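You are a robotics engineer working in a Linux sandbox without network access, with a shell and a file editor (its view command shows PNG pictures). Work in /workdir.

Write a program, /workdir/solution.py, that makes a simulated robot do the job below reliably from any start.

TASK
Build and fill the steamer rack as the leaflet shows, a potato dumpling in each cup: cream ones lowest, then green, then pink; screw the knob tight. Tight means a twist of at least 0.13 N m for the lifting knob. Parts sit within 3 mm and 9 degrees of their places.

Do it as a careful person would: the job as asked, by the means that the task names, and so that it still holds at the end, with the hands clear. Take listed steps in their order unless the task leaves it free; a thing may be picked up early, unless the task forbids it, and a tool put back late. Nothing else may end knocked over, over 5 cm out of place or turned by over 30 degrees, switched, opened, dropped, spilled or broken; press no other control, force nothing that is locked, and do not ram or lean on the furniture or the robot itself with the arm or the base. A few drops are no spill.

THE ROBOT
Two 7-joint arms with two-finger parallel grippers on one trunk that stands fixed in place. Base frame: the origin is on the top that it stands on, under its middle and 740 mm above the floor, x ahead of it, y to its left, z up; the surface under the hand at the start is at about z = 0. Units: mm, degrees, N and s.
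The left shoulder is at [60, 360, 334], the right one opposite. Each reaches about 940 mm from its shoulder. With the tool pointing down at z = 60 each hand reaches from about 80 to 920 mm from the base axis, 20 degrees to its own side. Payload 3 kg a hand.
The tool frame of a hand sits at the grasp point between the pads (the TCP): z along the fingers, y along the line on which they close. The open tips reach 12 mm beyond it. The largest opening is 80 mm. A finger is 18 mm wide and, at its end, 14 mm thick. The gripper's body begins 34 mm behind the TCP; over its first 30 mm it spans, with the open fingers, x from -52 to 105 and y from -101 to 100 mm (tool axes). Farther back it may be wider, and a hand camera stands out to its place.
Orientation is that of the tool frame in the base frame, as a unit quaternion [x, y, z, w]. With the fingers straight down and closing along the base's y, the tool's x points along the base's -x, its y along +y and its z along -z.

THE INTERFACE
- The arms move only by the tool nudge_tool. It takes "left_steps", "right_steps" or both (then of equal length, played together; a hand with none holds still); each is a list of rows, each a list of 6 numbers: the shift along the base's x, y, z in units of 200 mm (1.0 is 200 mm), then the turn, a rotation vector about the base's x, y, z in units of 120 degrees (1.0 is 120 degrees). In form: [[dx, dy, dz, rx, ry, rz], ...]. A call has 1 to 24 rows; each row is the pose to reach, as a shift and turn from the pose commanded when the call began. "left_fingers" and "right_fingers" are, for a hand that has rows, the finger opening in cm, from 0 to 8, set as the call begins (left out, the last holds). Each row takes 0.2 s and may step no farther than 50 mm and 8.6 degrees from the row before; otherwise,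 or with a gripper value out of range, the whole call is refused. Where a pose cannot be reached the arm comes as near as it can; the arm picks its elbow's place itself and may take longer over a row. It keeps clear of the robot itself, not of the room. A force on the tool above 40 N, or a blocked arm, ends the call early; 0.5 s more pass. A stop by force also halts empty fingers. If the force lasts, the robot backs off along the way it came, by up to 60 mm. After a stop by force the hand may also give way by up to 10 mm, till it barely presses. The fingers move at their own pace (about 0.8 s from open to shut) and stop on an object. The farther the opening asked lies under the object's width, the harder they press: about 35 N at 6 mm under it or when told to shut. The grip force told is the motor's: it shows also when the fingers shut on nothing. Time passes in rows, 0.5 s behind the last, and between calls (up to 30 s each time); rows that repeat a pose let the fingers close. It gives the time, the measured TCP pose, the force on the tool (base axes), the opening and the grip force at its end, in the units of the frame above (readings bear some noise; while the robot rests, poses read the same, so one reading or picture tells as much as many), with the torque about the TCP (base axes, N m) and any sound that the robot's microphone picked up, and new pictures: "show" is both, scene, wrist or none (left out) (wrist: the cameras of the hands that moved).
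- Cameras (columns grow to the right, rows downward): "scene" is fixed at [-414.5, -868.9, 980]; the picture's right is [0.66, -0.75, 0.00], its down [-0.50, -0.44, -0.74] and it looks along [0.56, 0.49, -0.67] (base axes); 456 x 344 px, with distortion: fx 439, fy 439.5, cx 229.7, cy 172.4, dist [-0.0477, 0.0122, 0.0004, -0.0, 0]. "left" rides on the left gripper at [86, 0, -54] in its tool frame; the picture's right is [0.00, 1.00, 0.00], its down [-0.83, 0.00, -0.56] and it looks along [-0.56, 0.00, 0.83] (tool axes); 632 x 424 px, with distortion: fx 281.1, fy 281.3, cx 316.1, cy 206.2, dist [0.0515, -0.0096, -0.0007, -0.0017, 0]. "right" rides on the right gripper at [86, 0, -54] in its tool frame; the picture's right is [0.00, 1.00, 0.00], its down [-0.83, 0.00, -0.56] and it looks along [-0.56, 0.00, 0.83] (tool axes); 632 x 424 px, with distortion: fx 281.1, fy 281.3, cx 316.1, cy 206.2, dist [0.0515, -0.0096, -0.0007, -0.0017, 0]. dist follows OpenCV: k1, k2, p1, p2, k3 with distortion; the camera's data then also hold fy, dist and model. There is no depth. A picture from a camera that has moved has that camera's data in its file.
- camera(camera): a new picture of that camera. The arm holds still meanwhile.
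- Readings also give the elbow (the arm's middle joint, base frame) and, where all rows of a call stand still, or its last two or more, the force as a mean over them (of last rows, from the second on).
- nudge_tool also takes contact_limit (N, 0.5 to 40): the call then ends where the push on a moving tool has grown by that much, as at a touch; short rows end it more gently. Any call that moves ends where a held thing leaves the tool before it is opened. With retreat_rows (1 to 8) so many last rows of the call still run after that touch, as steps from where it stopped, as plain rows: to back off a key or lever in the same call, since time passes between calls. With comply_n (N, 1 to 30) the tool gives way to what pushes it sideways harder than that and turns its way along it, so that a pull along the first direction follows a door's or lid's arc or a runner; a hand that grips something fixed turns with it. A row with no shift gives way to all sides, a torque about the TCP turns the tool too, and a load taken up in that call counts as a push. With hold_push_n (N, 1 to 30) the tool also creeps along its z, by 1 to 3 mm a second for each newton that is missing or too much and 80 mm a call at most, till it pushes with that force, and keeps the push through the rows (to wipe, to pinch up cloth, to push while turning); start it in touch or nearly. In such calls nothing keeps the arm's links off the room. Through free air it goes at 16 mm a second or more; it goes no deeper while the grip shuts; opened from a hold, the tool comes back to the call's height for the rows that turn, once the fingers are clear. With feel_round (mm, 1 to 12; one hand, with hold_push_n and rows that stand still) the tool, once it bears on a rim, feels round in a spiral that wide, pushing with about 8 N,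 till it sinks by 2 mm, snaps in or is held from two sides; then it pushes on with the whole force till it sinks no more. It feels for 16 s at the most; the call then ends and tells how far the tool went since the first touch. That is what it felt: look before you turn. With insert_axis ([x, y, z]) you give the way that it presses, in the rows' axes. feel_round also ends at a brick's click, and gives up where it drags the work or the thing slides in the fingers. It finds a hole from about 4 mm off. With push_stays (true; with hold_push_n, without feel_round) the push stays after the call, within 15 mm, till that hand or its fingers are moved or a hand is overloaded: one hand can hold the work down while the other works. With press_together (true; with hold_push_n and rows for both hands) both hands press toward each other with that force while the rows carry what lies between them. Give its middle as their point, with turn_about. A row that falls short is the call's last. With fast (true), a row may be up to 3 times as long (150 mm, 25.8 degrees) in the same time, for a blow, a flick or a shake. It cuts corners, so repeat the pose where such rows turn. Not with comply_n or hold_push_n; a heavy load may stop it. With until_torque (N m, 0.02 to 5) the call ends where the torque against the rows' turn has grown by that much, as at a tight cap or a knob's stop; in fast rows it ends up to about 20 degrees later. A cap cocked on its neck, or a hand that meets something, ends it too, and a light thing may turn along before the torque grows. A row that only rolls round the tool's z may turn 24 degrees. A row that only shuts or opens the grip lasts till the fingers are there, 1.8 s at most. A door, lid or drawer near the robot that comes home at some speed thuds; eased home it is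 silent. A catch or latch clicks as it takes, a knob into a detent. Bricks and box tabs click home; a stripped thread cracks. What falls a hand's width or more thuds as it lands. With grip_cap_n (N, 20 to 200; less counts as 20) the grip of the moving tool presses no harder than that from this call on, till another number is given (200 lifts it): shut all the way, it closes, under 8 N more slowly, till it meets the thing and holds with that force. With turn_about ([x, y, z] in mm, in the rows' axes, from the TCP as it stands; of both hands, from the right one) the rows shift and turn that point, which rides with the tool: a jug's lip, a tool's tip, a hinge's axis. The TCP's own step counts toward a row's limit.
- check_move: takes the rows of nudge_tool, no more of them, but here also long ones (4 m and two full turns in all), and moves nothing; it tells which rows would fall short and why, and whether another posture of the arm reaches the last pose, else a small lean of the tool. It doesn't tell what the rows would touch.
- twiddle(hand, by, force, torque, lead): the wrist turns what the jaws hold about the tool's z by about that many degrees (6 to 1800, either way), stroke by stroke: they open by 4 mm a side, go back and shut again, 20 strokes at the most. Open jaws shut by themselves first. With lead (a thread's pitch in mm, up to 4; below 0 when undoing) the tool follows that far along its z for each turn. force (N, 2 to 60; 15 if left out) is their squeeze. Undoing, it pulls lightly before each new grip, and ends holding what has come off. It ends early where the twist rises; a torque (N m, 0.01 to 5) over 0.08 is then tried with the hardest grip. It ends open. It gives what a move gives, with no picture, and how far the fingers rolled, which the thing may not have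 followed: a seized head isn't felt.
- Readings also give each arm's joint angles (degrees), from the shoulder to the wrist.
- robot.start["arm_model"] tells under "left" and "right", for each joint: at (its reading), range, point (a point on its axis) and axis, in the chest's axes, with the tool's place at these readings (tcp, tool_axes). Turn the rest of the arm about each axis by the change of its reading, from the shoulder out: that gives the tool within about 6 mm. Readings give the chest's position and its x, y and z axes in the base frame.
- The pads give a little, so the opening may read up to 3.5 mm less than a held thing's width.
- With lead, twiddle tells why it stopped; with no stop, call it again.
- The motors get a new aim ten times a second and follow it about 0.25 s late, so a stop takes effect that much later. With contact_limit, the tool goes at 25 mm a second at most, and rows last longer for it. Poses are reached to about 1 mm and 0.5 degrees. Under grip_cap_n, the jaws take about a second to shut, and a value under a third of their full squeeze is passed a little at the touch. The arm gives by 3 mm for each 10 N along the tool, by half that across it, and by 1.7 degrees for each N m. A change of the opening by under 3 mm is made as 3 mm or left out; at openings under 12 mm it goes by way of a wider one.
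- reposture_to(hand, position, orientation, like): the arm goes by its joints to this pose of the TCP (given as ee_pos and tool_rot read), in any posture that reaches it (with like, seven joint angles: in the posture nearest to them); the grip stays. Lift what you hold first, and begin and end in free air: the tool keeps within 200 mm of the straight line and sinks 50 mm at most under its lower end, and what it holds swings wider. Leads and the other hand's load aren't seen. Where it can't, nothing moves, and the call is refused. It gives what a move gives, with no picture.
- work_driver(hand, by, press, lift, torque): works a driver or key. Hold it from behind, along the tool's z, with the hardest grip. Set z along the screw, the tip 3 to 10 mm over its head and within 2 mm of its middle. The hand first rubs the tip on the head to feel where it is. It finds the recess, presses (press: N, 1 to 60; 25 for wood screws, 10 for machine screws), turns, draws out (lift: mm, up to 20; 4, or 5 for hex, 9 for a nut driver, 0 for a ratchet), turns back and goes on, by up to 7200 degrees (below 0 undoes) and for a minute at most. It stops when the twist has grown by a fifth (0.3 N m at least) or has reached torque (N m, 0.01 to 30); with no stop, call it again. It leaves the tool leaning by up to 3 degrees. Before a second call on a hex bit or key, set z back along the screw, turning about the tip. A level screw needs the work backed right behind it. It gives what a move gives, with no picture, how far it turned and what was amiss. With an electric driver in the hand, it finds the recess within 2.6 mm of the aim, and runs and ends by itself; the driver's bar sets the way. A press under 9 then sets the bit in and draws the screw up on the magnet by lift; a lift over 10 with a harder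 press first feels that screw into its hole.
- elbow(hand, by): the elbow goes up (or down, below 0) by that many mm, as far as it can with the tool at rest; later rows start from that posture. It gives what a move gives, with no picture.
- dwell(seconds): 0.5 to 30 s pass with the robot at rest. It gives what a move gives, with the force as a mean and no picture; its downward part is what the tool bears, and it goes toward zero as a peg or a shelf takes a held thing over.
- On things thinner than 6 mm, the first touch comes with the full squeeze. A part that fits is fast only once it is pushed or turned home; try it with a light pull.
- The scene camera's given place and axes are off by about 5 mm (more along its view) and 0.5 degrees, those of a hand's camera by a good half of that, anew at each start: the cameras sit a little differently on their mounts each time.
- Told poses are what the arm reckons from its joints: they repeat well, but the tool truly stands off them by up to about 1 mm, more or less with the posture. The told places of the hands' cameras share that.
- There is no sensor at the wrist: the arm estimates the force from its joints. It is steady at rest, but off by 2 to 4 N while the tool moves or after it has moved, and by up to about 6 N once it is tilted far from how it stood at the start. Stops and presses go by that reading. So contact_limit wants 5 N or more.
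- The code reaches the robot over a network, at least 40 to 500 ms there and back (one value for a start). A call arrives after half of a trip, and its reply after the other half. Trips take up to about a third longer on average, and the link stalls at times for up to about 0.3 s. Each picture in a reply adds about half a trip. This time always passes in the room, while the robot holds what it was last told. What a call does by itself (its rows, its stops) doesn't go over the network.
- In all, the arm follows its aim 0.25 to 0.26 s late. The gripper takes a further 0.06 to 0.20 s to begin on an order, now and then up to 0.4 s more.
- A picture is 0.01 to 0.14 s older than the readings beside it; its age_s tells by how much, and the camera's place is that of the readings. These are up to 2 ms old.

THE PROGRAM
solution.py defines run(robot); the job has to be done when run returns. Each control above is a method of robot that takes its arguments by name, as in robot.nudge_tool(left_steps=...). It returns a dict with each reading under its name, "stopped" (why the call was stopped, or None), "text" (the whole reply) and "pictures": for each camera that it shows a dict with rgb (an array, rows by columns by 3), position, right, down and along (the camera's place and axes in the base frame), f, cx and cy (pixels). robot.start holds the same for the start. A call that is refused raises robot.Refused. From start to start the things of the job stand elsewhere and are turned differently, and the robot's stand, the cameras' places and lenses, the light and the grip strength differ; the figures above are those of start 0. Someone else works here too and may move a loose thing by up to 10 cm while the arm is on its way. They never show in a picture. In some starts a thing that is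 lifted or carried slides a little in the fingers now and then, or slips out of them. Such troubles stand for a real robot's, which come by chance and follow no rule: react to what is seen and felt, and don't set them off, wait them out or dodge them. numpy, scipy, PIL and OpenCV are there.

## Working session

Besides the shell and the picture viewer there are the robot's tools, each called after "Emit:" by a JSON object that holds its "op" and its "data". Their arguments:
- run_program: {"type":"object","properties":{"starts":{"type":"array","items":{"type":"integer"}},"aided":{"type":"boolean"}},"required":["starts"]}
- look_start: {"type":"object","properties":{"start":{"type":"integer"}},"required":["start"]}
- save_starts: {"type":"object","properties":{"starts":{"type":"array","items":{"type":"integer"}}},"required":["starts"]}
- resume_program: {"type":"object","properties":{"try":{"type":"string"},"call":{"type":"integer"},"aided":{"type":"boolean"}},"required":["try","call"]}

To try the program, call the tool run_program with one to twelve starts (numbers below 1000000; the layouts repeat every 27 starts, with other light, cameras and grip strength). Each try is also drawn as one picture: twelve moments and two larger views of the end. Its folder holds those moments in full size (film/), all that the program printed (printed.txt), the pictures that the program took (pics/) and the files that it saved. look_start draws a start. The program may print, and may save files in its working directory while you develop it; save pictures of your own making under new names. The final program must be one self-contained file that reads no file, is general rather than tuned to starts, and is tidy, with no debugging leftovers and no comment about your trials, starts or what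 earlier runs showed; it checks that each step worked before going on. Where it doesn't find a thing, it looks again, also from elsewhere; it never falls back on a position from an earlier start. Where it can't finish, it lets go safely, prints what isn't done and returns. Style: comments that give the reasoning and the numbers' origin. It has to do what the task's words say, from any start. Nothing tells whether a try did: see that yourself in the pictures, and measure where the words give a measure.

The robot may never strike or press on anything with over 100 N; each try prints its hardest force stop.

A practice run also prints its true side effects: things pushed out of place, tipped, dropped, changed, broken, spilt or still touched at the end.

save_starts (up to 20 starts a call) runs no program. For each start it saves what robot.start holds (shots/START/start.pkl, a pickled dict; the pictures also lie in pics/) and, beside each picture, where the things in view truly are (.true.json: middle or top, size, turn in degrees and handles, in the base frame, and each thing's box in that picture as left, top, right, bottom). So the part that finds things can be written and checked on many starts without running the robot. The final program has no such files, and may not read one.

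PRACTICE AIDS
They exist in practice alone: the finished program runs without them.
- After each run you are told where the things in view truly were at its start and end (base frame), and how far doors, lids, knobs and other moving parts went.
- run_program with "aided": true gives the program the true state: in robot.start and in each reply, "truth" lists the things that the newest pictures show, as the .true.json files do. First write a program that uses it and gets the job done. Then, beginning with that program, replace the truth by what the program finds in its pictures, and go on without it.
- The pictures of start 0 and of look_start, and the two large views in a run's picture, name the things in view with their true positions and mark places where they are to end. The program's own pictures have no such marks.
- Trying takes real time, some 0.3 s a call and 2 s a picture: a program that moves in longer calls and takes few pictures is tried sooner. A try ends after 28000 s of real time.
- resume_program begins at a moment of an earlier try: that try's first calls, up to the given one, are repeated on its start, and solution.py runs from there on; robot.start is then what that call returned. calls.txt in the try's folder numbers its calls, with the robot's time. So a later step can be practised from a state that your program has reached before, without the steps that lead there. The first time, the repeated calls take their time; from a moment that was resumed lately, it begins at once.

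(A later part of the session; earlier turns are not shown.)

```bash
cd /workdir; cat src/30_find.py
```

```text
# ---------------------------------------------------------------- finding things
# Tints counted from the table's blue: steel has a warmth of 0.15 to 0.4, wood and
# dumplings over 0.5. Greenness is about -0.04 for wood, 0 for steel, 0.09 for cream,
# 0.47 for green and -0.43 for pink dumplings.

def on_table(point):
    """Whether this lies ahead of the robot's bases and within the table's edges."""
    return 60 < point[0] < BACK_WALL - 10 and -830 < point[1] < 425


def not_table(view, table):
    """1 where a pixel shows anything but the table; NaN behind the fingers."""
    warmth = view.tints(table)[..., 0]
    glare = view.log.min(2) > np.log(235)
    return np.where(view.free > 0, (warmth > 0.1) | glare, np.nan).astype(np.float32)


def ring_mean(image, inner, outer):
    """Mean of the known pixels in a ring round each pixel, and the share that is known."""
    r = np.hypot(*(np.indices((2 * int(outer) + 3,) * 2) - int(outer) - 1))
    kernel = ((r >= inner) & (r <= outer)).astype(np.float32)
    kernel /= kernel.sum()
    known = cv2.filter2D(np.isfinite(image).astype(np.float32), -1, kernel,
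                         borderType=cv2.BORDER_CONSTANT)
    total = cv2.filter2D(np.nan_to_num(image), -1, kernel, borderType=cv2.BORDER_CONSTANT)
    return total / np.maximum(known, 1e-3), known


def peaks(score, least, spacing):
    """Rows and columns of the local maxima over `least`, the best first."""
    score = np.nan_to_num(score, nan=-9).astype(np.float32)
    tops = np.argwhere((score >= cv2.dilate(score, np.ones((5, 5)))) & (score > least))
    kept = []
    for top in sorted(tops, key=lambda t: -score[tuple(t)]):
        if all(np.hypot(*(top - k)) > spacing for k in kept):
            kept.append(top)
    return [tuple(k) for k in kept]


def vertex(before, at, after):
    """Where the parabola through three samples peaks, from the middle one."""
    return np.clip((before - after) / np.minimum(2 * (before - 2 * at + after), -1e-9), -1, 1)


def below_camera(view, z):
    """Middle and half width of the square at height z that the picture covers best."""
    middle = view.on_level(view.K[:2, 2], z)[0]
    return middle, min(1.1 * np.linalg.norm(middle - view.eye), 480)


def edge_points(view, image, points, normals, reach):
    """Slides each point along its normal to where the image rises most steeply.
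    Returns the moved points of those that met an edge."""
    steps = np.linspace(-reach, reach, 41)
    line = points[:, None] + steps[:, None] * normals[:, None]
    values = cv2.GaussianBlur(look_up(image, view.project(line)), (7, 1), 1.2)
    rise = np.nan_to_num(np.gradient(values, axis=1))
    rows, k = np.arange(len(points)), rise[:, 1:-1].argmax(1) + 1
    best = rise[rows, k]
    shift = steps[k] + vertex(rise[rows, k - 1], best, rise[rows, k + 1]) * reach / 20
    met = view.sees(line).all(1) & (best > 0.3 * np.median(best)) & (abs(shift) < 0.9 * reach)
    return (points + shift[:, None] * normals)[met], met


def fit_circle(view, image, centre, radius, reach):
    """The level circle near the given one across which the image rises outwards:
    its centre, its radius and the share of its outline that agrees."""
    normals = ring(1, 0, 72)
    centre, share = np.array(centre, float), 0.0
    for span in (reach, reach * 0.6):
        found, _ = edge_points(view, image, centre + radius * normals, normals, span)
        if len(found) < 18:
            return centre, radius, 0.0
        fit = least_squares(lambda x: np.hypot(*(found[:, :2] - x[:2]).T) - x[2],
                            [*centre[:2], radius], loss="cauchy", f_scale=reach / 12)
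        centre[:2], radius = fit.x[:2], fit.x[2]
        share = np.sum(abs(fit.fun) < reach / 5) / len(normals)
    return centre, radius, share


def find_discs(view, table, kinds, least=0.62):
    """Discs against the table's blue. `kinds` maps a name to the radius and height of its
    rim; the result lists (name, centre), the clearest first."""
    step, found = 1.5, []
    steel = not_table(view, table) * (view.tints(table)[..., 0] < 0.55)
    for name, (radius, z) in kinds.items():
        flat, points = view.flat(steel, *below_camera(view, z), step)
        inner, known = ring_mean(flat, (radius - 5) / step, radius / step)
        outer, _ = ring_mean(flat, (radius + 2.5) / step, (radius + 7) / step)
        score = np.where(known > 0.7, inner - outer, 0)
        found += [(score[k], name, points[k]) for k in peaks(score, least, 60 / step)]
    kept = []
    for _, name, centre in sorted(found, key=lambda disc: -disc[0]):
        if all(apart(centre, other) > 50 for _, other in kept):
            kept.append((name, centre))
    return kept


def colour_mask(tints, kind):
    """Where the tints are those of a small thing of this kind."""
    warmth, green = tints[..., 0], tints[..., 1]
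    if kind not in COLOURS:
        # The board's dark grain is no warmer than steel, but redder.
        return (warmth > 0.1) & (warmth < 0.55) & (warmth / 2 - green < 0.23)
    if kind == "cream":
        return (warmth > 0.48) & (green > 0.025) & (green < 0.22)
    return (warmth > 0.4) & (green > 0.22 if kind == "green" else green < -0.22)


def colour_share(view, table, middle, kind):
    """How much of the place round this point has the colour of a small thing of this kind."""
    return colour_mask(look_up(view.tints(table), view.project(middle + ring(10, 0, 12))), kind).mean()


def find_dumplings(view, table, support=None):
    """Colour and middle of the underside of each dumpling. Unless `support` tells the height
    that they lie on, it is the table's where that shows round them, and else the board's."""
    tints, solid, found = view.tints(table), not_table(view, table), []
    for colour in COLOURS:
        mask = (colour_mask(tints, colour) & (view.free > 0)).astype(np.uint8)
        mask = cv2.morphologyEx(mask, cv2.MORPH_OPEN, disc_kernel(7))
        depth = cv2.distanceTransform(mask, cv2.DIST_L2, 5)
        for row, column in peaks(depth, 5, 10):
            z = support
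            if z is None:
                around = [column, row] + ring(1.45 * depth[row, column], 0, 36)[:, :2]
                z = 0.0 if np.sum(look_up(solid, around) < 0.5) > 14 else BOARD_TOP
            guess = view.on_level([column, row], z + DUMPLING_H / 2)[0]
            radius = depth[row, column] * np.linalg.norm(guess - view.eye) / view.K[0, 0]
            if (10 < radius < 30 and on_table(guess)
                    and all(apart(guess, other) > 15 for _, other in found)):
                middle = fit_dumpling(view, tints, guess, colour)
                if (middle is not None and all(apart(middle, other) > 15 for _, other in found)
                        and view.frames(middle + ring(1.3 * DUMPLING_R, 0, 8))):
                    found.append((colour, at_height(middle, z)))
    return found


def fit_dumpling(view, tints, guess, colour):
    """The middle of a dumpling of this colour near the guess and at its height, or None.
    Stretched in z it is a ball, which the rays through its outline touch."""
    stretch, middle = np.array([1, 1, 2 * DUMPLING_R / DUMPLING_H]), guess

    def misses(x, rays):
        to_middle = (at_height(x, guess[2]) - view.eye) * stretch
        return np.linalg.norm(np.cross(rays, to_middle), axis=1) - x[2]

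    for reach in (9.0, 5.0, 3.5):
        core = np.median(look_up(tints, view.project(middle + ring(7, 0, 12)), 0), axis=0)
        # Neither shade nor a neighbour's reflection has quite the colour of its core.
        unlike = cv2.magnitude(tints[..., 0] - float(core[0]), 3 * (tints[..., 1] - float(core[1])))
        across = np.linalg.svd([(middle - view.eye) * stretch])[2][1:]
        normals = ring(1, 0, 48)[:, :2] @ across / stretch
        outline, _ = edge_points(view, unlike, middle + (DUMPLING_R - 0.5) * normals, normals, reach)
        if len(outline) < 10 or not colour_mask(core, colour):
            return None
        rays = (outline - view.eye) * stretch
        fit = least_squares(misses, [*middle[:2], DUMPLING_R], loss="cauchy", f_scale=reach / 7,
                            args=[rays / np.linalg.norm(rays, axis=1, keepdims=True)])
        middle = at_height(fit.x, guess[2])
    beyond = look_up(unlike, view.project(middle + 1.2 * (outline - middle)))
    is_round = np.sum((abs(fit.fun) < 1.3) & (beyond > 0.17)) > max(0.55 * len(outline), 11)
    return middle if is_round and 0.8 < fit.x[2] / DUMPLING_R < 1.15 else None


def find_tubes(view, middle, half):
    """Centres of tube ends that face up in this level square: a dark bore in a bright ring."""
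    grey, points = view.flat(np.where(view.free > 0, view.grey, np.nan), middle, half, 1.0)
    bore, known = ring_mean(grey, 0, 4.5)
    smooth = blur(grey, 0.8)
    rim = np.sort([np.roll(smooth, np.round(d[:2]).astype(int), (0, 1))
                   for d in ring(9.3, 0, 16)], axis=0)[1]
    found = []
    for k in peaks(np.where(known > 0.95, rim - bore, 0), 0.4, 15):
        centre, radius, share = fit_circle(view, view.light, points[k], TUBE_BORE, 3.0)
        if share > 0.7 and abs(radius - TUBE_BORE) < 1.3:
            found.append(centre)
    return found


def fit_tube(view, top):
    """Middle of a standing tube's upper end within 6 mm of this point, or None."""
    end, clearness = fit_rings(view, top, (TUBE_BORE, TUBE_R), 6)
    bore, wall = (look_up(view.grey, view.project(end + ring(r, 0, 24))) for r in (4.5, 9.4))
    say('   rings', end - top, clearness, np.percentile(wall, 20) - np.median(bore))
    if clearness < 1.5 or np.percentile(wall, 20) - np.median(bore) < 0.2:
        return None
    return view.on_level(view.project(end), top[2])[0]


def tube_shows(view, top):
    """Whether the post passes through a tube's end at this point. Seen square to a face of
    the post, the tube's wall is brighter than the face above it by 0.4 or more."""
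    near = heading(bearing(view.eye - top))
    across = top + np.outer(np.linspace(-2, 2, 5), np.cross(UP, near))
    face, wall = (np.median(look_up(view.grey, view.project(across + out * near + dz * UP)))
                  for out, dz in ((POST_HALF, 3), (TUBE_R, -6)))
    say('   wall', wall - face)
    return wall - face > 0.2


def find_lumps(views, table, known, kind):
    """Patches of a small thing's colour and size that the room `known` does not explain:
    how clear each is, up to 1, and its place."""
    step, middle, votes, shades = 2.0, np.array([450.0, -200.0, 18.0]), [], []
    for view in views:
        mask = np.where(view.free > 0, colour_mask(view.tints(table), kind), np.nan).astype(np.float32)
        for corners in known.outlines():
            cv2.fillConvexPoly(mask, cv2.convexHull(view.project(corners).astype(np.int32)), np.nan)
        vote, points = view.flat(mask, middle, 660, step)
        vote[np.linalg.norm(points - view.eye, axis=2) > 1.6 * view.eye[2]] = np.nan
        votes.append(vote)
        shades.append(view.flat(view.grey, middle, 660, step)[0] + 0 * vote)
    solid, shade = (np.ma.masked_invalid(maps).mean(0).filled(np.nan).astype(np.float32)
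                    for maps in (votes, shades))
    core, around = (0, 10 / step), (24 / step, 32 / step)
    inner, shown = ring_mean(solid, *core)
    score = np.where(shown > 0.6, inner - ring_mean(solid, *around)[0], 0)
    if kind not in COLOURS:
        # The knob is darker than the table, and a tube is not.
        dark = ring_mean(shade, *core)[0] < ring_mean(shade, *around)[0] - 0.35
        score -= 0.3 * (dark != (kind == "knob"))
    return [(score[k], at_height(points[k], 0))
            for k in peaks(score, 0.3, 28 / step) if on_table(points[k])]


def outline_of(pixels, count):
    """Evenly spaced points round the pixels' convex hull, and its outward normals there."""
    hull = cv2.convexHull(pixels.astype(np.float32))[:, 0]
    hull = np.vstack([hull, hull[0]])
    run = np.r_[0, np.cumsum(np.linalg.norm(np.diff(hull, axis=0), axis=1))]
    stations = np.linspace(0, run[-1], 2 * count + 1)
    points = np.column_stack([np.interp(stations, run, hull[:, k]) for k in (0, 1)])
    way = np.diff(points[::2], axis=0)
    return points[1::2], way[:, ::-1] * [1, -1] / (np.linalg.norm(way, axis=1, keepdims=True) + 1e-9)


def fit_outline(views, kind, guess):
    """Middle and axis of a small thing that lies anyhow within 12 mm of the guess, and how
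    much its outline stands out in these views."""
    # Glints and shadows change the brightness more than the colour, so that counts half.
    images = [np.dstack([view.grey / 2, tints_of(view.log)]) for view in views]
    coarse, fine = ([np.gradient(blur(image, sigma), axis=(1, 0)) for image in images]
                    for sigma in (2.5, 1.2))
    body = skin(kind)

    def strength(slopes, middle, frame, shifts):
        total = 0
        for view, (du, dv) in zip(views, slopes):
            moves = (view.project(middle + shifts) - view.project(middle))[:, None]

            def rise(points, count):
                pixels, normals = outline_of(view.project(points @ frame.T + middle), count)
                return (look_up(du, pixels + moves, 0) * normals[:, :1]
                        + look_up(dv, pixels + moves, 0) * normals[:, 1:])

            total = total + np.sqrt(np.linalg.norm(rise(body, 48), axis=2)).mean(1)
            for radius, z in HOLES.get(kind, ()):
                # A hole that shows 4 mm wide or more is dark all round, where a mere edge is not.
                sight = (view.eye - middle) / np.linalg.norm(view.eye - middle)
                if radius * np.sign(z) * frame[:, 2] @ sight > 2:
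                    weakest = np.sort(rise(ring(radius, z, 16), 16)[..., 0])[:, :10]
                    total = total + (np.sign(weakest) * np.sqrt(abs(weakest))).mean(1) / 2
        return total

    shifts = np.stack(np.meshgrid(*[np.linspace(-12, 12, 13)] * 3), -1).reshape(-1, 3)
    fits, typical = [], []
    for tilt in np.radians(KNOB_RESTS if kind == "knob" else (0, 30, 60, 90)):
        frames = [frame_along(axis)
                  for axis in ring(np.sin(tilt), np.cos(tilt), max(round(14 * np.sin(tilt)), 1))]
        scores = np.array([strength(coarse, guess, frame, shifts) for frame in frames])
        typical.extend(scores)
        for k in np.argsort(-scores.max(1))[:3]:
            def placed(x):
                frame = spin(8 * x[3]) @ frames[k] @ turned([0, 8 * x[4] * (kind != "knob"), 0])
                return guess + shifts[scores[k].argmax()] + x[:3], frame

            fit = minimize(lambda x: -strength(fine, *placed(x), np.zeros((1, 3)))[0], np.zeros(5),
                           method="Nelder-Mead", options={"initial_simplex": np.eye(6, 5), "xatol": 0.1})
            fits.append((-fit.fun, *placed(fit.x)))
    best, middle, frame = max(fits, key=lambda fit: fit[0])
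    return middle, frame[:, 2], best / np.median(typical)


def fit_neck(view, guess):
    """Middle of the knob's underside, from the arc of its round, black neck that faces
< truncated lines 287-326 >
...ints[wide.argmax(0)[columns], columns]
    best = None
    for angle in np.arange(-30, 30.1, 0.5) if len(edge) else ():
        depth = edge @ heading(angle)
        agree = abs(depth - depth[:, None]) < 4
        on_line = agree[agree.sum(1).argmax()]
        if best is None or on_line.sum() > len(best[1]):
            best = heading(angle), edge[on_line]
    if best is None or len(best[1]) < 120 / step:
        return None
    # Its ends are where the table shows again behind that line.
    back, edge = best
    along, inside = np.arange(-600, 600, 5.0), edge[len(edge) // 2]
    probes = inside + 25 * back + along[:, None] * np.cross(UP, back)
    bare = np.any([look_up(not_table(view, table), view.project(probes)) < 0.5 for view in views], 0)
    ends = along[bare & (along < 0)].max(initial=-600), along[bare & (along > 0)].min(initial=600)
    if np.ptp(ends) > 600:
        return None
    return inside + np.mean(ends) * np.cross(UP, back), back, np.ptp(ends) / 2


CUPS = CUP_AT * heading(np.arange(4) * 90.0 + 45)
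CUP_DOTS = np.vstack([[0, 0, 0], ring(8.0, 0, 4), ring(15.2, 0, 12)])
TRAY_DOTS = (CUPS[:, None] + CUP_DOTS).reshape(-1, 3) + DOT_Z * UP


def find_dots(view, origin, axes):
    """The perforations round a tray's guessed pose, as points in the plane of its dots."""
    step = 0.4
    grey, points = view.flat(view.grey, origin + axes[:, 2] * DOT_Z, 100, step, axes)
    smooth = blur(grey, 1.0 / step)
    xx, yy, xy = (cv2.Sobel(smooth, -1, *order, scale=0.25 / step ** 2)
                  for order in ((2, 0), (0, 2), (1, 1)))
    # A dot curves up in every direction; an edge or a groove does not.
    dip = np.nan_to_num((xx + yy) / 2 - np.hypot((xx - yy) / 2, xy))
    top = (dip >= cv2.dilate(dip, np.ones((9, 9)))) & (dip > 0.03)
    i, j = np.nonzero(top[1:-1, 1:-1])
    i, j = i + 1, j + 1
    bowl = np.nan_to_num(xx + yy)
    di = vertex(bowl[i - 1, j], bowl[i, j], bowl[i + 1, j])
    dj = vertex(bowl[i, j - 1], bowl[i, j], bowl[i, j + 1])
    dots = points[i, j] + step * (di[:, None] * axes[:, 0] + dj[:, None] * axes[:, 1])
    return dots[view.sees(dots)] if len(dots) else dots


def cup_centres(dots):
    """The dots that have four others evenly round them and a ring of more beyond."""
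    if len(dots) < 17:
        return np.zeros((0, 3))
    distance, index = cKDTree(dots).query(dots, 17)
    inner = distance[:, 1:5].mean(1)
    lopsided = np.linalg.norm(dots[index[:, 1:5]].mean(1) - dots, axis=1)
    outer = (abs(distance[:, 5:] / inner[:, None] - 1.9) < 0.25).sum(1)
    return dots[(abs(inner - 8) < 2) & (lopsided < 0.7) & (outer >= 8)
                & (np.ptp(distance[:, 1:5], axis=1) < 2)]


class TrayFit:
    """A tray's pose (the middle of its underside and its axes) from its perforations."""

    def __init__(self, origin, axes):
        self.origin, self.axes = np.array(origin, float), axes
        self.model = self.pixels = np.zeros((0, 3))

    @property
    def yaw(self):
        return bearing(self.axes[:, 0])

    @property
    def tilt(self):
        return tilt_of(self.axes[:, 2])

    def solve(self, view, model, pixels, level=False):
        def placed(x):
            return self.origin + x[:3], turned(x[3:]) @ self.axes

        def misses(x):
            origin, axes = placed(x)
            stay = x[[2, 3, 4]] * (3.0 if level else 0.02)
            return np.r_[(view.project(model @ axes.T + origin) - pixels).ravel(), stay]

        self.origin, self.axes = placed(least_squares(misses, np.zeros(6), loss="soft_l1",
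                                                      f_scale=0.5).x)

    def refine(self, view, level=False):
        """From a pose that is right within 3 mm; tells how many dots agree."""
        for tolerance in (3.2, 1.5, 0.7):
            dots = find_dots(view, self.origin, self.axes)
            if len(dots) < 10:
                return 0
            distance, index = cKDTree(dots).query(TRAY_DOTS @ self.axes.T + self.origin)
            near = distance < tolerance
            if near.sum() < 10:
                return 0
            self.model, self.pixels = TRAY_DOTS[near], view.project(dots[index[near]])
            self.solve(view, self.model, self.pixels, level)
            # The 17 dots of one cup are too close together to tell the tilt.
            level = near.sum() < 22
        return len(self.model)


def fit_tray(view, origin, axes, least=24):
    """The tray within some 20 mm and 20 degrees of tilt of this pose, or None.
    One empty cup has to show whole, and at least so many dots in all."""
    dots = find_dots(view, origin, axes)
    likely = [centre for centre in cup_centres(dots)
              if abs(np.hypot(*((centre - origin) @ axes)[:2]) - CUP_AT) < 24][:5]
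    # A dot near a cup's rim may pass for a cup's middle, so fewer of them are tried too.
    for centres in (np.array(some) for count in (4, 3, 2, 1) for some in combinations(likely, count)):
        # A cup's four inner dots lie along the tray's axes; the tray looks the same every 90 degrees.
        inner = dots[cKDTree(dots).query(centres, 5)[1][:, 1:]] - centres[:, None]
        turn = spin(np.angle(np.exp(4j * np.radians(bearing(inner @ axes))).sum(), deg=True) / 4)
        which = cKDTree(CUPS @ turn.T).query((centres - origin) @ axes)[1]
        if len(set(which)) < len(which):
            continue
        model = CUPS[which] + DOT_Z * UP
        tray = TrayFit(np.mean(centres - model @ (axes @ turn).T, axis=0), axes @ turn)
        if len(centres) > 1:
            tray.solve(view, model, view.project(centres))
        if tray.refine(view, level=len(centres) < 2) >= least:
            return tray
    return None


def fit_cup(view, middle, yaw):
    """A cup's middle, known within 3.5 mm, from the few dots that show beside a held dumpling;
    the given one if they are too few."""
    model = middle + CUP_DOTS @ spin(yaw).T + DOT_Z * UP
    shifts = (find_dots(view, middle, np.eye(3))[:, None] - model).reshape(-1, 3)
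    shifts = shifts[np.linalg.norm(shifts, axis=1) < 3.5]
    agree = max(np.linalg.norm(shifts[:, None] - shifts, axis=2) < 0.6, key=np.sum, default=[])
    say('   low dots', np.sum(agree), shifts[agree].mean(0) if np.sum(agree) else None)
    return middle + shifts[agree].mean(0) if np.sum(agree) >= 3 else middle


def calibrate(views, trays, mount):
    """The camera's mount that makes several views of one tray on the table agree."""
    first = trays[0]
    quarters = [np.round((t.yaw - first.yaw) / 90) * 90 for t in trays]

    def misses(x):
        out = []
        for k, (view, tray) in enumerate(zip(views, trays)):
            # The arm's own pose is good to some 0.3 mm and 0.05 degrees from view to view.
            slack = x[10 + 6 * k:16 + 6 * k]
            view.remount(x[:6] + slack)
            points = tray.model @ spin(x[9] + quarters[k]).T + x[6:9]
            out += [(view.project(points) - tray.pixels).ravel() / 0.2,
                    slack / [0.3, 0.3, 0.3, 0.05, 0.05, 0.05]]
        return np.concatenate(out + [[x[8] / 0.5]])

    start = np.r_[mount, first.origin[:2], 0, first.yaw, np.zeros(6 * len(views))]
    fit = least_squares(misses, start, loss="soft_l1")
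    for view in views:
        view.remount(fit.x[:6])
    return fit.x[:6], np.abs(fit.x[10:].reshape(-1, 6)[:, :3]).max()


def fit_square(views, centre, outlines, play):
    """Centre and yaw of concentric level squares, given as (half side, height), whose edges
    show best within `play` of this point; and how much they stand out from other yaws."""
    step, half = 0.1, 12.0
    sides = np.repeat(np.arange(4) * 90.0, 9)
    along = np.tile(np.linspace(-0.85, 0.85, 9), 4)[:, None]
    slopes = [(size, np.dstack(np.gradient(blur(np.nan_to_num(
        view.flat(view.light, at_height(centre, z), half, step)[0]), 2.0))))
              for size, z in outlines for view in views]

    def strength(shifts, yaw):
        normals, total = heading(yaw + sides)[:, :2], 0
        for size, slope in slopes:
            edge = size * (normals + along * heading(yaw + sides + 90)[:, :2])
            at = (shifts[:, None] + edge + half) / step
            across = (look_up(slope, at[..., ::-1], 0) * normals).sum(-1)
            rooted = np.sign(across) * np.sqrt(abs(across))
            total = total + abs(rooted.reshape(len(shifts), 4, -1).mean(2)).sum(1)
        return total

    grid = np.stack(np.meshgrid(*[np.linspace(-1, 1, 9)] * 2), -1).reshape(-1, 2)
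    shift, yaws, typical = np.zeros(2), np.arange(0, 90, 2.0), None
    for span in (play, play / 4):
        scores = np.array([strength(shift + span * grid, yaw) for yaw in yaws])
        turn, place = np.unravel_index(scores.argmax(), scores.shape)
        shift, yaw = shift + span * grid[place], yaws[turn]
        typical, yaws = typical or np.median(scores.max(1)), yaw + np.arange(-3, 3.1, 0.2)
    return centre + at_height(shift, 0), yaw, scores.max() / typical


def fit_rings(view, centre, radii, play):
    """Centre of concentric level circles whose edges show best within `play` of this point,
    whatever lies behind them; and how much they stand out. Their size tells their height."""
    step = max(radii) / 80
    half = 1.2 * max(radii) + play
    flat = blur(np.nan_to_num(view.flat(view.log, centre, half, step)[0]), 1.5)
    slopes, normals = np.gradient(flat, axis=(0, 1)), ring(1, 0, 60)[:, :2]

    def strength(shifts, size):
        total = 0
        for radius in radii:
            at = (shifts[:, None] + size * radius * normals + half)[..., ::-1] / step
            across = sum(look_up(slopes[k], at, 0) * normals[:, k, None] for k in (0, 1))
            total = total + np.sqrt(np.linalg.norm(across, axis=2)).mean(1)
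        return total

    grid = np.stack(np.meshgrid(*[np.linspace(-1, 1, 21)] * 2), -1).reshape(-1, 2)
    shift, size, typical = np.zeros(2), 1.0, None
    for span, growth in ((play, 0.08), (play / 8, 0.02)):
        sizes = size + growth * np.linspace(-1, 1, 11)
        scores = np.array([strength(shift + span * grid, s) for s in sizes])
        which, place = np.unravel_index(scores.argmax(), scores.shape)
        shift, size, typical = shift + span * grid[place], sizes[which], typical or np.median(scores)
    return view.eye + (centre + at_height(shift, 0) - view.eye) / size, scores.max() / typical


def fit_hole(view, centre):
    """Centre and yaw of the dark square hole near this point of a hub's top, or None."""
    grey, points = view.flat(view.grey, centre, 26, 0.4)
    inner, outer = ring_mean(grey, 0, 5 / 0.4)[0], ring_mean(grey, 8.5 / 0.4, 11.5 / 0.4)[0]
    for k in peaks(outer - inner, 0.3, 20)[:2]:
        place, yaw, clearness = fit_square([view], points[k], [(HOLE_HALF, centre[2])], 2.4)
        if clearness > 1.15:
            return place, yaw
    return None


def find_studs(view, guess, reach):
    """Where the stud's face may be, within reach of the guess: a light disc in a dark chamfer."""
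    step = 0.2
    grey, points = view.flat(view.grey, at_height(guess, POST_TOP), reach + 3, step)
    face, known = ring_mean(grey, 0, 1.5 / step)
    smooth = blur(grey, 1.0)
    chamfer = np.sort([np.roll(smooth, np.round(d[:2] / step).astype(int), (0, 1))
                       for d in ring(2.45, 0, 16)], axis=0)[10]
    found = []
    for k in peaks(np.where(known > 0.95, face - chamfer, 0), 0.03, 3 / step)[:8]:
        centre, radius, share = fit_circle(view, -view.light, points[k], STUD_FACE_R, 0.9)
        if share > 0.5 and abs(radius - STUD_FACE_R) < 0.4 and apart(centre, guess) < reach:
            found.append(centre)
    return found


def post_edges(yaw, lowest):
    """The edges of the post's top as pairs of ends. The square's chamfer is 1.4 mm wide and
    2.5 mm high; long edges come in halves, since what lies behind them may change."""
    squares = [ring(half * np.sqrt(2), z, 4) @ spin(yaw + 45).T for half, z in (
        (POST_HALF, lowest), (POST_HALF, POST_SHOULDER - 1), (POST_HALF - 1.4, POST_SHOULDER + 1.5))]
    long = [squares[:2]] + [(square, np.roll(square, 1, 0)) for square in squares[1:]]
    halves = [(end, (a + b) / 2) for a, b in long for end in (a, b)]
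    face = ring(STUD_FACE_R, POST_TOP, 8)
    return np.vstack([np.stack(pair, 1)
                      for pair in halves + [squares[1:], (face, np.roll(face, 1, 0))]])


def post_strength(view, centres, yaws, lowest):
    """For each yaw and centre, how well the post's edges show."""
    du, dv = np.gradient(blur(view.log, 1.0), axis=(1, 0))
    scores = []
    for yaw in yaws:
        edges = post_edges(yaw, lowest)
        middles, eye = edges.mean(1), view.eye - centres.mean(0)
        sight = (middles + np.linspace(0.02, 0.5, 49)[:, None, None] * (eye - middles)) @ spin(yaw)
        x, y, z = np.moveaxis(abs(sight), 2, 0)
        hidden = (((np.maximum(x, y) < POST_HALF - 0.2) & (z < POST_SHOULDER - 1))
                  | ((np.hypot(x, y) < 3.3) & (z < POST_TOP - 1))).any(0)
        a, b = np.moveaxis(view.project(centres[:, None, None] + edges[~hidden]), 2, 0)
        way = (b - a) / np.linalg.norm(b - a, axis=2, keepdims=True)
        across = np.mean([look_up(du, uv, 0) * way[..., 1:] - look_up(dv, uv, 0) * way[..., :1]
                          for uv in np.linspace(a, b, 11)[1::2]], axis=0)
        scores.append(np.sqrt(np.linalg.norm(across, axis=2)).mean(1))
    return np.array(scores)


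def fit_post(views, guess, seat):
    """Place and yaw of the post within 8 mm of the guess, from views of its top from several
    sides, or None. Only the true post is seen in the same place from two of them."""
    centre, yaws = at_height(guess, 0), np.arange(0, 90, 5.0)
    for span, count in ((8.0, 33), (0.5, 11)):
        steps = np.linspace(-span, span, count)
        centres = centre + np.stack(np.meshgrid(steps, steps, [0]), -1).reshape(-1, 3)
        scores = np.array([post_strength(view, centres, yaws, max(seat + 2, 140)) for view in views])
        turn, place = np.unravel_index(scores.sum(0).argmax(), scores.shape[1:])
        centre, yaw = centres[place], yaws[turn]
        alone = np.linalg.norm(centres[scores[:, turn].argmax(1)] - centre, axis=1)
        if np.sum(alone < 0.8) < 2:
            return None
        yaws = yaw + np.arange(-3, 3.1, 0.5)
    # The long, clear edges that face a camera give the truest yaw.
    along = np.linspace(-3.6, 3.6, 15)
    for _ in range(2):
        slants = []
        for view, side in product(views, yaw + np.arange(4) * 90):
            if abs(wrap(bearing(view.eye - centre) - side)) < 68:
                edge = (at_height(centre, POST_SHOULDER - 1) + (POST_HALF - 0.1) * heading(side)
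                        + along[:, None] * heading(side + 90))
                found, met = edge_points(view, -view.light, edge, heading(np.full(15, side)), 0.9)
                if met.sum() > 11:
                    slants.append(-np.polyfit(along[met], (found - centre) @ heading(side), 1)[0])
        yaw += np.degrees(np.median(slants)) if slants else 0
    return centre, yaw
```

```bash
cd /workdir; sed -n 284,330p src/30_find.py; cat src/40_room.py
```

```text
def fit_neck(view, guess):
    """Middle of the knob's underside, from the arc of its round, black neck that faces
    a slanting camera; or None."""
    normals = heading(bearing(view.eye - guess) + np.linspace(-32, 32, 17))
    found, _ = edge_points(view, view.grey, guess + NECK_R * normals, normals, 6.0)
    if len(found) < 11:
        return None
    fit = least_squares(lambda x: np.hypot(*(found[:, :2] - x).T) - NECK_R, guess[:2],
                        loss="cauchy", f_scale=0.2)
    middle = at_height(fit.x, guess[2])
    inside, outside = (np.median(look_up(view.grey, view.project(middle + r * normals)))
                       for r in (NECK_R - 2, NECK_R + 3))
    return middle if np.median(abs(fit.fun)) < 0.3 and outside - inside > 0.25 else None


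def knob_gap(view, post):
    """How far the knob stands above its seat, or None if there is none on the stud. Seen from
    the side, its black head overhangs the neck and stands out against the bright lid."""
    offsets = np.outer([1, -1], np.linspace(13, 15, 5)).reshape(-1, 1)
    seated = at_height(post, KNOB_SEAT + 7.5) + offsets * heading(bearing(view.eye - post) + 90)
    found, _ = edge_points(view, view.grey, seated + 3 * UP, np.tile(-UP, (10, 1)), 10.0)
    if len(found) < 8:
        return None
    above, below = (np.median(look_up(view.grey, view.project(found + dz * UP))) for dz in (4, -4))
    say('   gap', found[:, 2] - seated[0, 2], below - above)
    return found[:, 2].mean() - seated[0, 2] if below - above > 0.5 else None


def find_leaflet(views, table):
    """Middle, backward direction and half width of the leaflet's lower edge, or None.
    It is the first long stretch of paper that is met on the way out from the robot."""
    step, middle = 3.0, np.array([500.0, -200.0, 0.0])
    flats = [view.flat(not_table(view, table), middle, 480, step) for view in views]
    votes, points = np.array([flat for flat, _ in flats]), flats[0][1]
    paper = np.nansum(votes, 0) > 0.99 * np.isfinite(votes).sum(0)
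    unseen = np.isnan(votes).all(0)
    # No part is as much as 200 mm long.
    wide = cv2.morphologyEx((paper | unseen).astype(np.uint8), cv2.MORPH_OPEN,
                            np.ones((9, int(200 / step))), borderValue=0) & paper
    wide[(points[..., 0] < middle[0]) | (points[..., 0] > BACK_WALL - 30)] = 0
    columns = np.flatnonzero(wide.any(0))
    edge = points[wide.argmax(0)[columns], columns]
    best = None
    for angle in np.arange(-30, 30.1, 0.5) if len(edge) else ():
        depth = edge @ heading(angle)
        agree = abs(depth - depth[:, None]) < 4
# ---------------------------------------------------------------- the arm in the room

def finger_boxes(opening):
    """Both fingers as boxes (low and high corner) in the tool's frame: tip, slant, root."""
    boxes = []
    for x, y0, y1, z0, z1 in ((9, 0, 15, -7, 12), (10, 8, 21, -16, -7), (10.5, 11, 27, -36, -16)):
        for side in (1, -1):
            ys = sorted([side * (opening / 2 + y0), side * (opening / 2 + y1)])
            boxes.append([[-x, ys[0], z0], [x, ys[1], z1]])
    return np.array(boxes, float)


def box_corners(low, high):
    return np.where(np.indices((2, 2, 2)).reshape(3, -1).T, high, low)


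def prism(outline, y0, y1, step):
    """Points on the mantle of a prism along the tool's y with this outline in x and z."""
    corners = np.array(outline, float)
    rim = np.vstack([np.linspace(a, b, int(np.linalg.norm(b - a) / step) + 1, endpoint=False)
                     for a, b in zip(corners, np.roll(corners, -1, 0))])
    return np.array([[x, y, z] for x, z in rim
                     for y in np.linspace(y0, y1, int((y1 - y0) / step) + 2)])


# The hand's body in the tool's frame, measured in pictures of it.
HAND_BODY = np.vstack([
    prism([(23, -34), (32, -60), (32, -75), (-32, -75), (-32, -60), (-23, -34)], -101, 101, 7),
    prism([(33, -85), (33, -160), (-33, -160), (-33, -85)], -95, 95, 12),
    prism([(-25, -44), (-25, -84), (-52, -84), (-52, -44)], -16, 16, 7),
    prism([(73, -63), (91.5, -50), (104.5, -69), (86, -82)], -13, 13, 6),
    prism([(31, -84), (73, -66), (80, -76), (31, -94)], -6, 6, 7),
    *[ring(46, z, 36) for z in range(-107, -170, -10)]])


def depth_below(points, pitch):
    """How far these points of the tool's frame reach below the TCP at this pitch."""
    return -(points @ axes_of(pose(UP, 0, pitch))[2]).min()


def hand_points(opening):
    fingers = [prism([(low[0], low[2]), (high[0], low[2]), (high[0], high[2]), (low[0], high[2])],
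                     low[1], high[1], 6.5) for low, high in finger_boxes(opening)]
    return np.vstack(fingers + [HAND_BODY])


SHOULDER = np.array([60.0, -360.0, 334.0])
LAST_JOINT = np.radians(np.arange(-204, 115, 4.0))


def posture(poses):
    """For each pose: degrees left to the nearest joint limit, the elbow, the wrist, and the
    wrist's axis towards the forearm's side piece.

    The links' lengths and the limits are those of robot.start["arm_model"]. For each angle
    of the last joint the rest follows in closed form; the arm likes its elbow high."""
    def dot(a, b):
        return (a * b).sum(-1)

    x, y, z = (axes_of(poses)[:, None, :, k] for k in range(3))
    crank = np.sin(LAST_JOINT)[:, None] * y - np.cos(LAST_JOINT)[:, None] * x
    wrist = poses[:, None, :3] - 207 * z - 88 * crank
    span = wrist - SHOULDER
    a, b = 316 * 384 - 82.5 ** 2, 82.5 * (316 + 384)
    with np.errstate(invalid="ignore"):
        q4 = np.arctan2(b, a) + np.arccos((dot(span, span) - 316 ** 2 - 384 ** 2 - 2 * 82.5 ** 2)
                                          / (2 * np.hypot(a, b)))
        along = 316 * np.cos(q4) + 82.5 * np.sin(q4) + 384
        aside = 82.5 * np.cos(q4) - 316 * np.sin(q4) - 82.5
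        q6 = (np.arctan2(dot(span, crank), dot(span, z)) % (2 * np.pi)
              - np.arccos(along / np.hypot(dot(span, z), dot(span, crank))))
        forearm = np.cos(q6)[..., None] * z + np.sin(q6)[..., None] * crank
        offset = (span - along[..., None] * forearm) / aside[..., None]
        q2 = np.arccos(np.cos(q4) * forearm[..., 2] - np.sin(q4) * offset[..., 2])
        q5 = np.arccos(np.clip(dot(np.cross(forearm, offset), np.cross(crank, z)), -1, 1))
    q2, q4, q5, q6 = np.degrees([q2, q4, q5, q6])
    slack = np.nan_to_num(np.min([99 - q2, 174 - q4, 164 - q5, q6 + 33, 179 - q6], 0), nan=-90)
    elbow = np.nan_to_num(wrist - 384 * forearm + 82.5 * offset)
    rows, best = np.arange(len(poses)), (elbow[..., 2] + 40 * np.minimum(slack, 6)).argmax(1)
    # A limit that is only avoided by swinging the elbow far down counts as reached.
    sunk = elbow[..., 2].max(1) - elbow[rows, best, 2]
    # With the hand bent back past the forearm's line, the wrist may flip to its other side.
    straight = (np.nan_to_num(q6[rows, best]) + 12) / 2
    spare = np.min([slack[rows, best], (110 - sunk) / 10, straight], 0)
    # The last joint's range, as a yaw from the direction in which the arm reaches.
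    turn = poses[:, 3] - bearing(poses[:, :3] - SHOULDER)
    return (np.min([spare, turn + 115, 195 - turn], 0), elbow[rows, best], wrist[rows, best],
            np.cross(crank, z)[rows, best])


class Room:
    """What the arm has to miss: upright columns (x, y, radius, top), the leaning leaflet and
    the back wall. As nothing overhangs, a clear pose can be reached and left straight from above."""

    def __init__(self, columns, leaflet, shunned=()):
        # The bases of both arms, and the foot and the pole of the mast between them.
        robot = [[60, -360, 85, 400], [60, 360, 95, 700], [0, 0, 85, 125], [-10, 0, 30, 900]]
        self.columns = np.array([*robot, *columns], float)
        self.leaflet, self.shunned = leaflet, shunned

    def gap(self, points, enough, own_base=True):
        """Each point's distance from the nearest obstacle but the table, up to `enough`."""
        gap = np.minimum(BACK_WALL - points[:, 0], float(enough))
        low, high = points.min(0) - enough, points.max(0) + enough
        for x, y, radius, top in self.columns[0 if own_base else 1:]:
            if top > low[2] and low[0] - radius < x < high[0] + radius \
                    and low[1] - radius < y < high[1] + radius:
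                side, over = np.hypot(points[:, 0] - x, points[:, 1] - y) - radius, points[:, 2] - top
                gap = np.minimum(gap, np.where((side > 0) & (over > 0), np.hypot(side, over),
                                               np.maximum(side, over)))
        if self.leaflet is not None:
            # It leans back by 30 degrees or more and is under 300 mm high.
            middle, back, half = self.leaflet
            behind, along = (points - middle) @ back, (points - middle) @ np.cross(UP, back)
            gap = np.minimum(gap, np.max([0.5 * points[:, 2] - 0.87 * behind, abs(along) - half,
                                          points[:, 2] - 300], 0))
        return gap

    def outlines(self):
        """Each obstacle as points round it, as far as it lies under a surveying camera."""
        for x, y, radius, top in self.columns:
            yield np.vstack([ring(radius + 2, z, 24) for z in (0, min(top, 250))]) + [x, y, 0]
        if self.leaflet is not None:
            middle, back, half = self.leaflet
            yield np.array([middle + behind * back + side * (half + 6) * np.cross(UP, back) + z * UP
                            for behind, z in ((-6, 0), (150, 260), (250, 0)) for side in (1, -1)])

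    def clearance(self, poses, points, enough=12.0):
        """For each pose, the least gap of these points of the tool's frame and of the forearm;
        far below zero where the arm does not reach."""
        out = np.full(len(poses), -99.0)
        if not len(poses):
            return out
        spare, elbows, wrists, sides = posture(poses)
        for k in np.flatnonzero(spare > 0.5):
            axes = axes_of(poses[k])
            # Wrist and forearm as balls of 62 mm; the side piece stands out to 130 mm.
            neck = poses[k, :3] - np.outer([190, 230], axes[:, 2])
            forearm = np.linspace(wrists[k], elbows[k], 9)[:5]
            links = np.vstack([neck, forearm, forearm + 35 * sides[k], forearm + 70 * sides[k]])
            # Where the wrist is sideways is less sure than where the hand is, so its gap counts less.
            arm = (self.gap(links, 62 + 4 * enough, own_base=False).min() - 62) / 4
            out[k] = min(arm, links[:, 2].min() - 62,
                         self.gap(points @ axes.T + poses[k, :3], enough).min())
        return out


YAWS = np.arange(-170, 270, 5.0)


def poses_for(point, held, yaws, pitch):
    """The poses at these yaws that bring the tool frame's point `held` to `point`."""
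    poses = np.array([pose(point, yaw, pitch) for yaw in yaws])
    poses[:, :3] -= axes_of(poses) @ held
    return poses


def margins_of(poses, room, points, rise, enough=12.0):
    """Each pose's margin: the lesser of the clearance in mm and the degrees that the joints
    have to spare, there and up to `rise` above it. And the sum of the two."""
    spare = np.min([posture(lifted(poses, dz))[0] for dz in np.linspace(0, rise, 4)], 0)
    clearance = np.full(len(poses), -99.0)
    clearance[spare > 0] = room.clearance(poses[spare > 0], points, enough)
    margin = np.minimum(clearance, spare)
    # A pose like one that has failed is tried again only where nothing else will do.
    for failed in room.shunned:
        alike = (abs(poses - failed) < [20, 20, 70, 18, 8, 20]).all(1)
        margin[alike] = np.minimum(margin[alike], 2.1 + margin[alike] / 100)
    return margin, clearance + spare


def best_of(poses, room, points, rise, enough=12.0):
    """The pose with the widest margin, and that margin."""
    margin, both = margins_of(poses, room, points, rise, enough)
    turn = poses[:, 3] - bearing(poses[:, :3] - SHOULDER)
    best = np.argmax(margin + both / 8 - abs(turn - 30) / 150)
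    return poses[best], margin[best]
```

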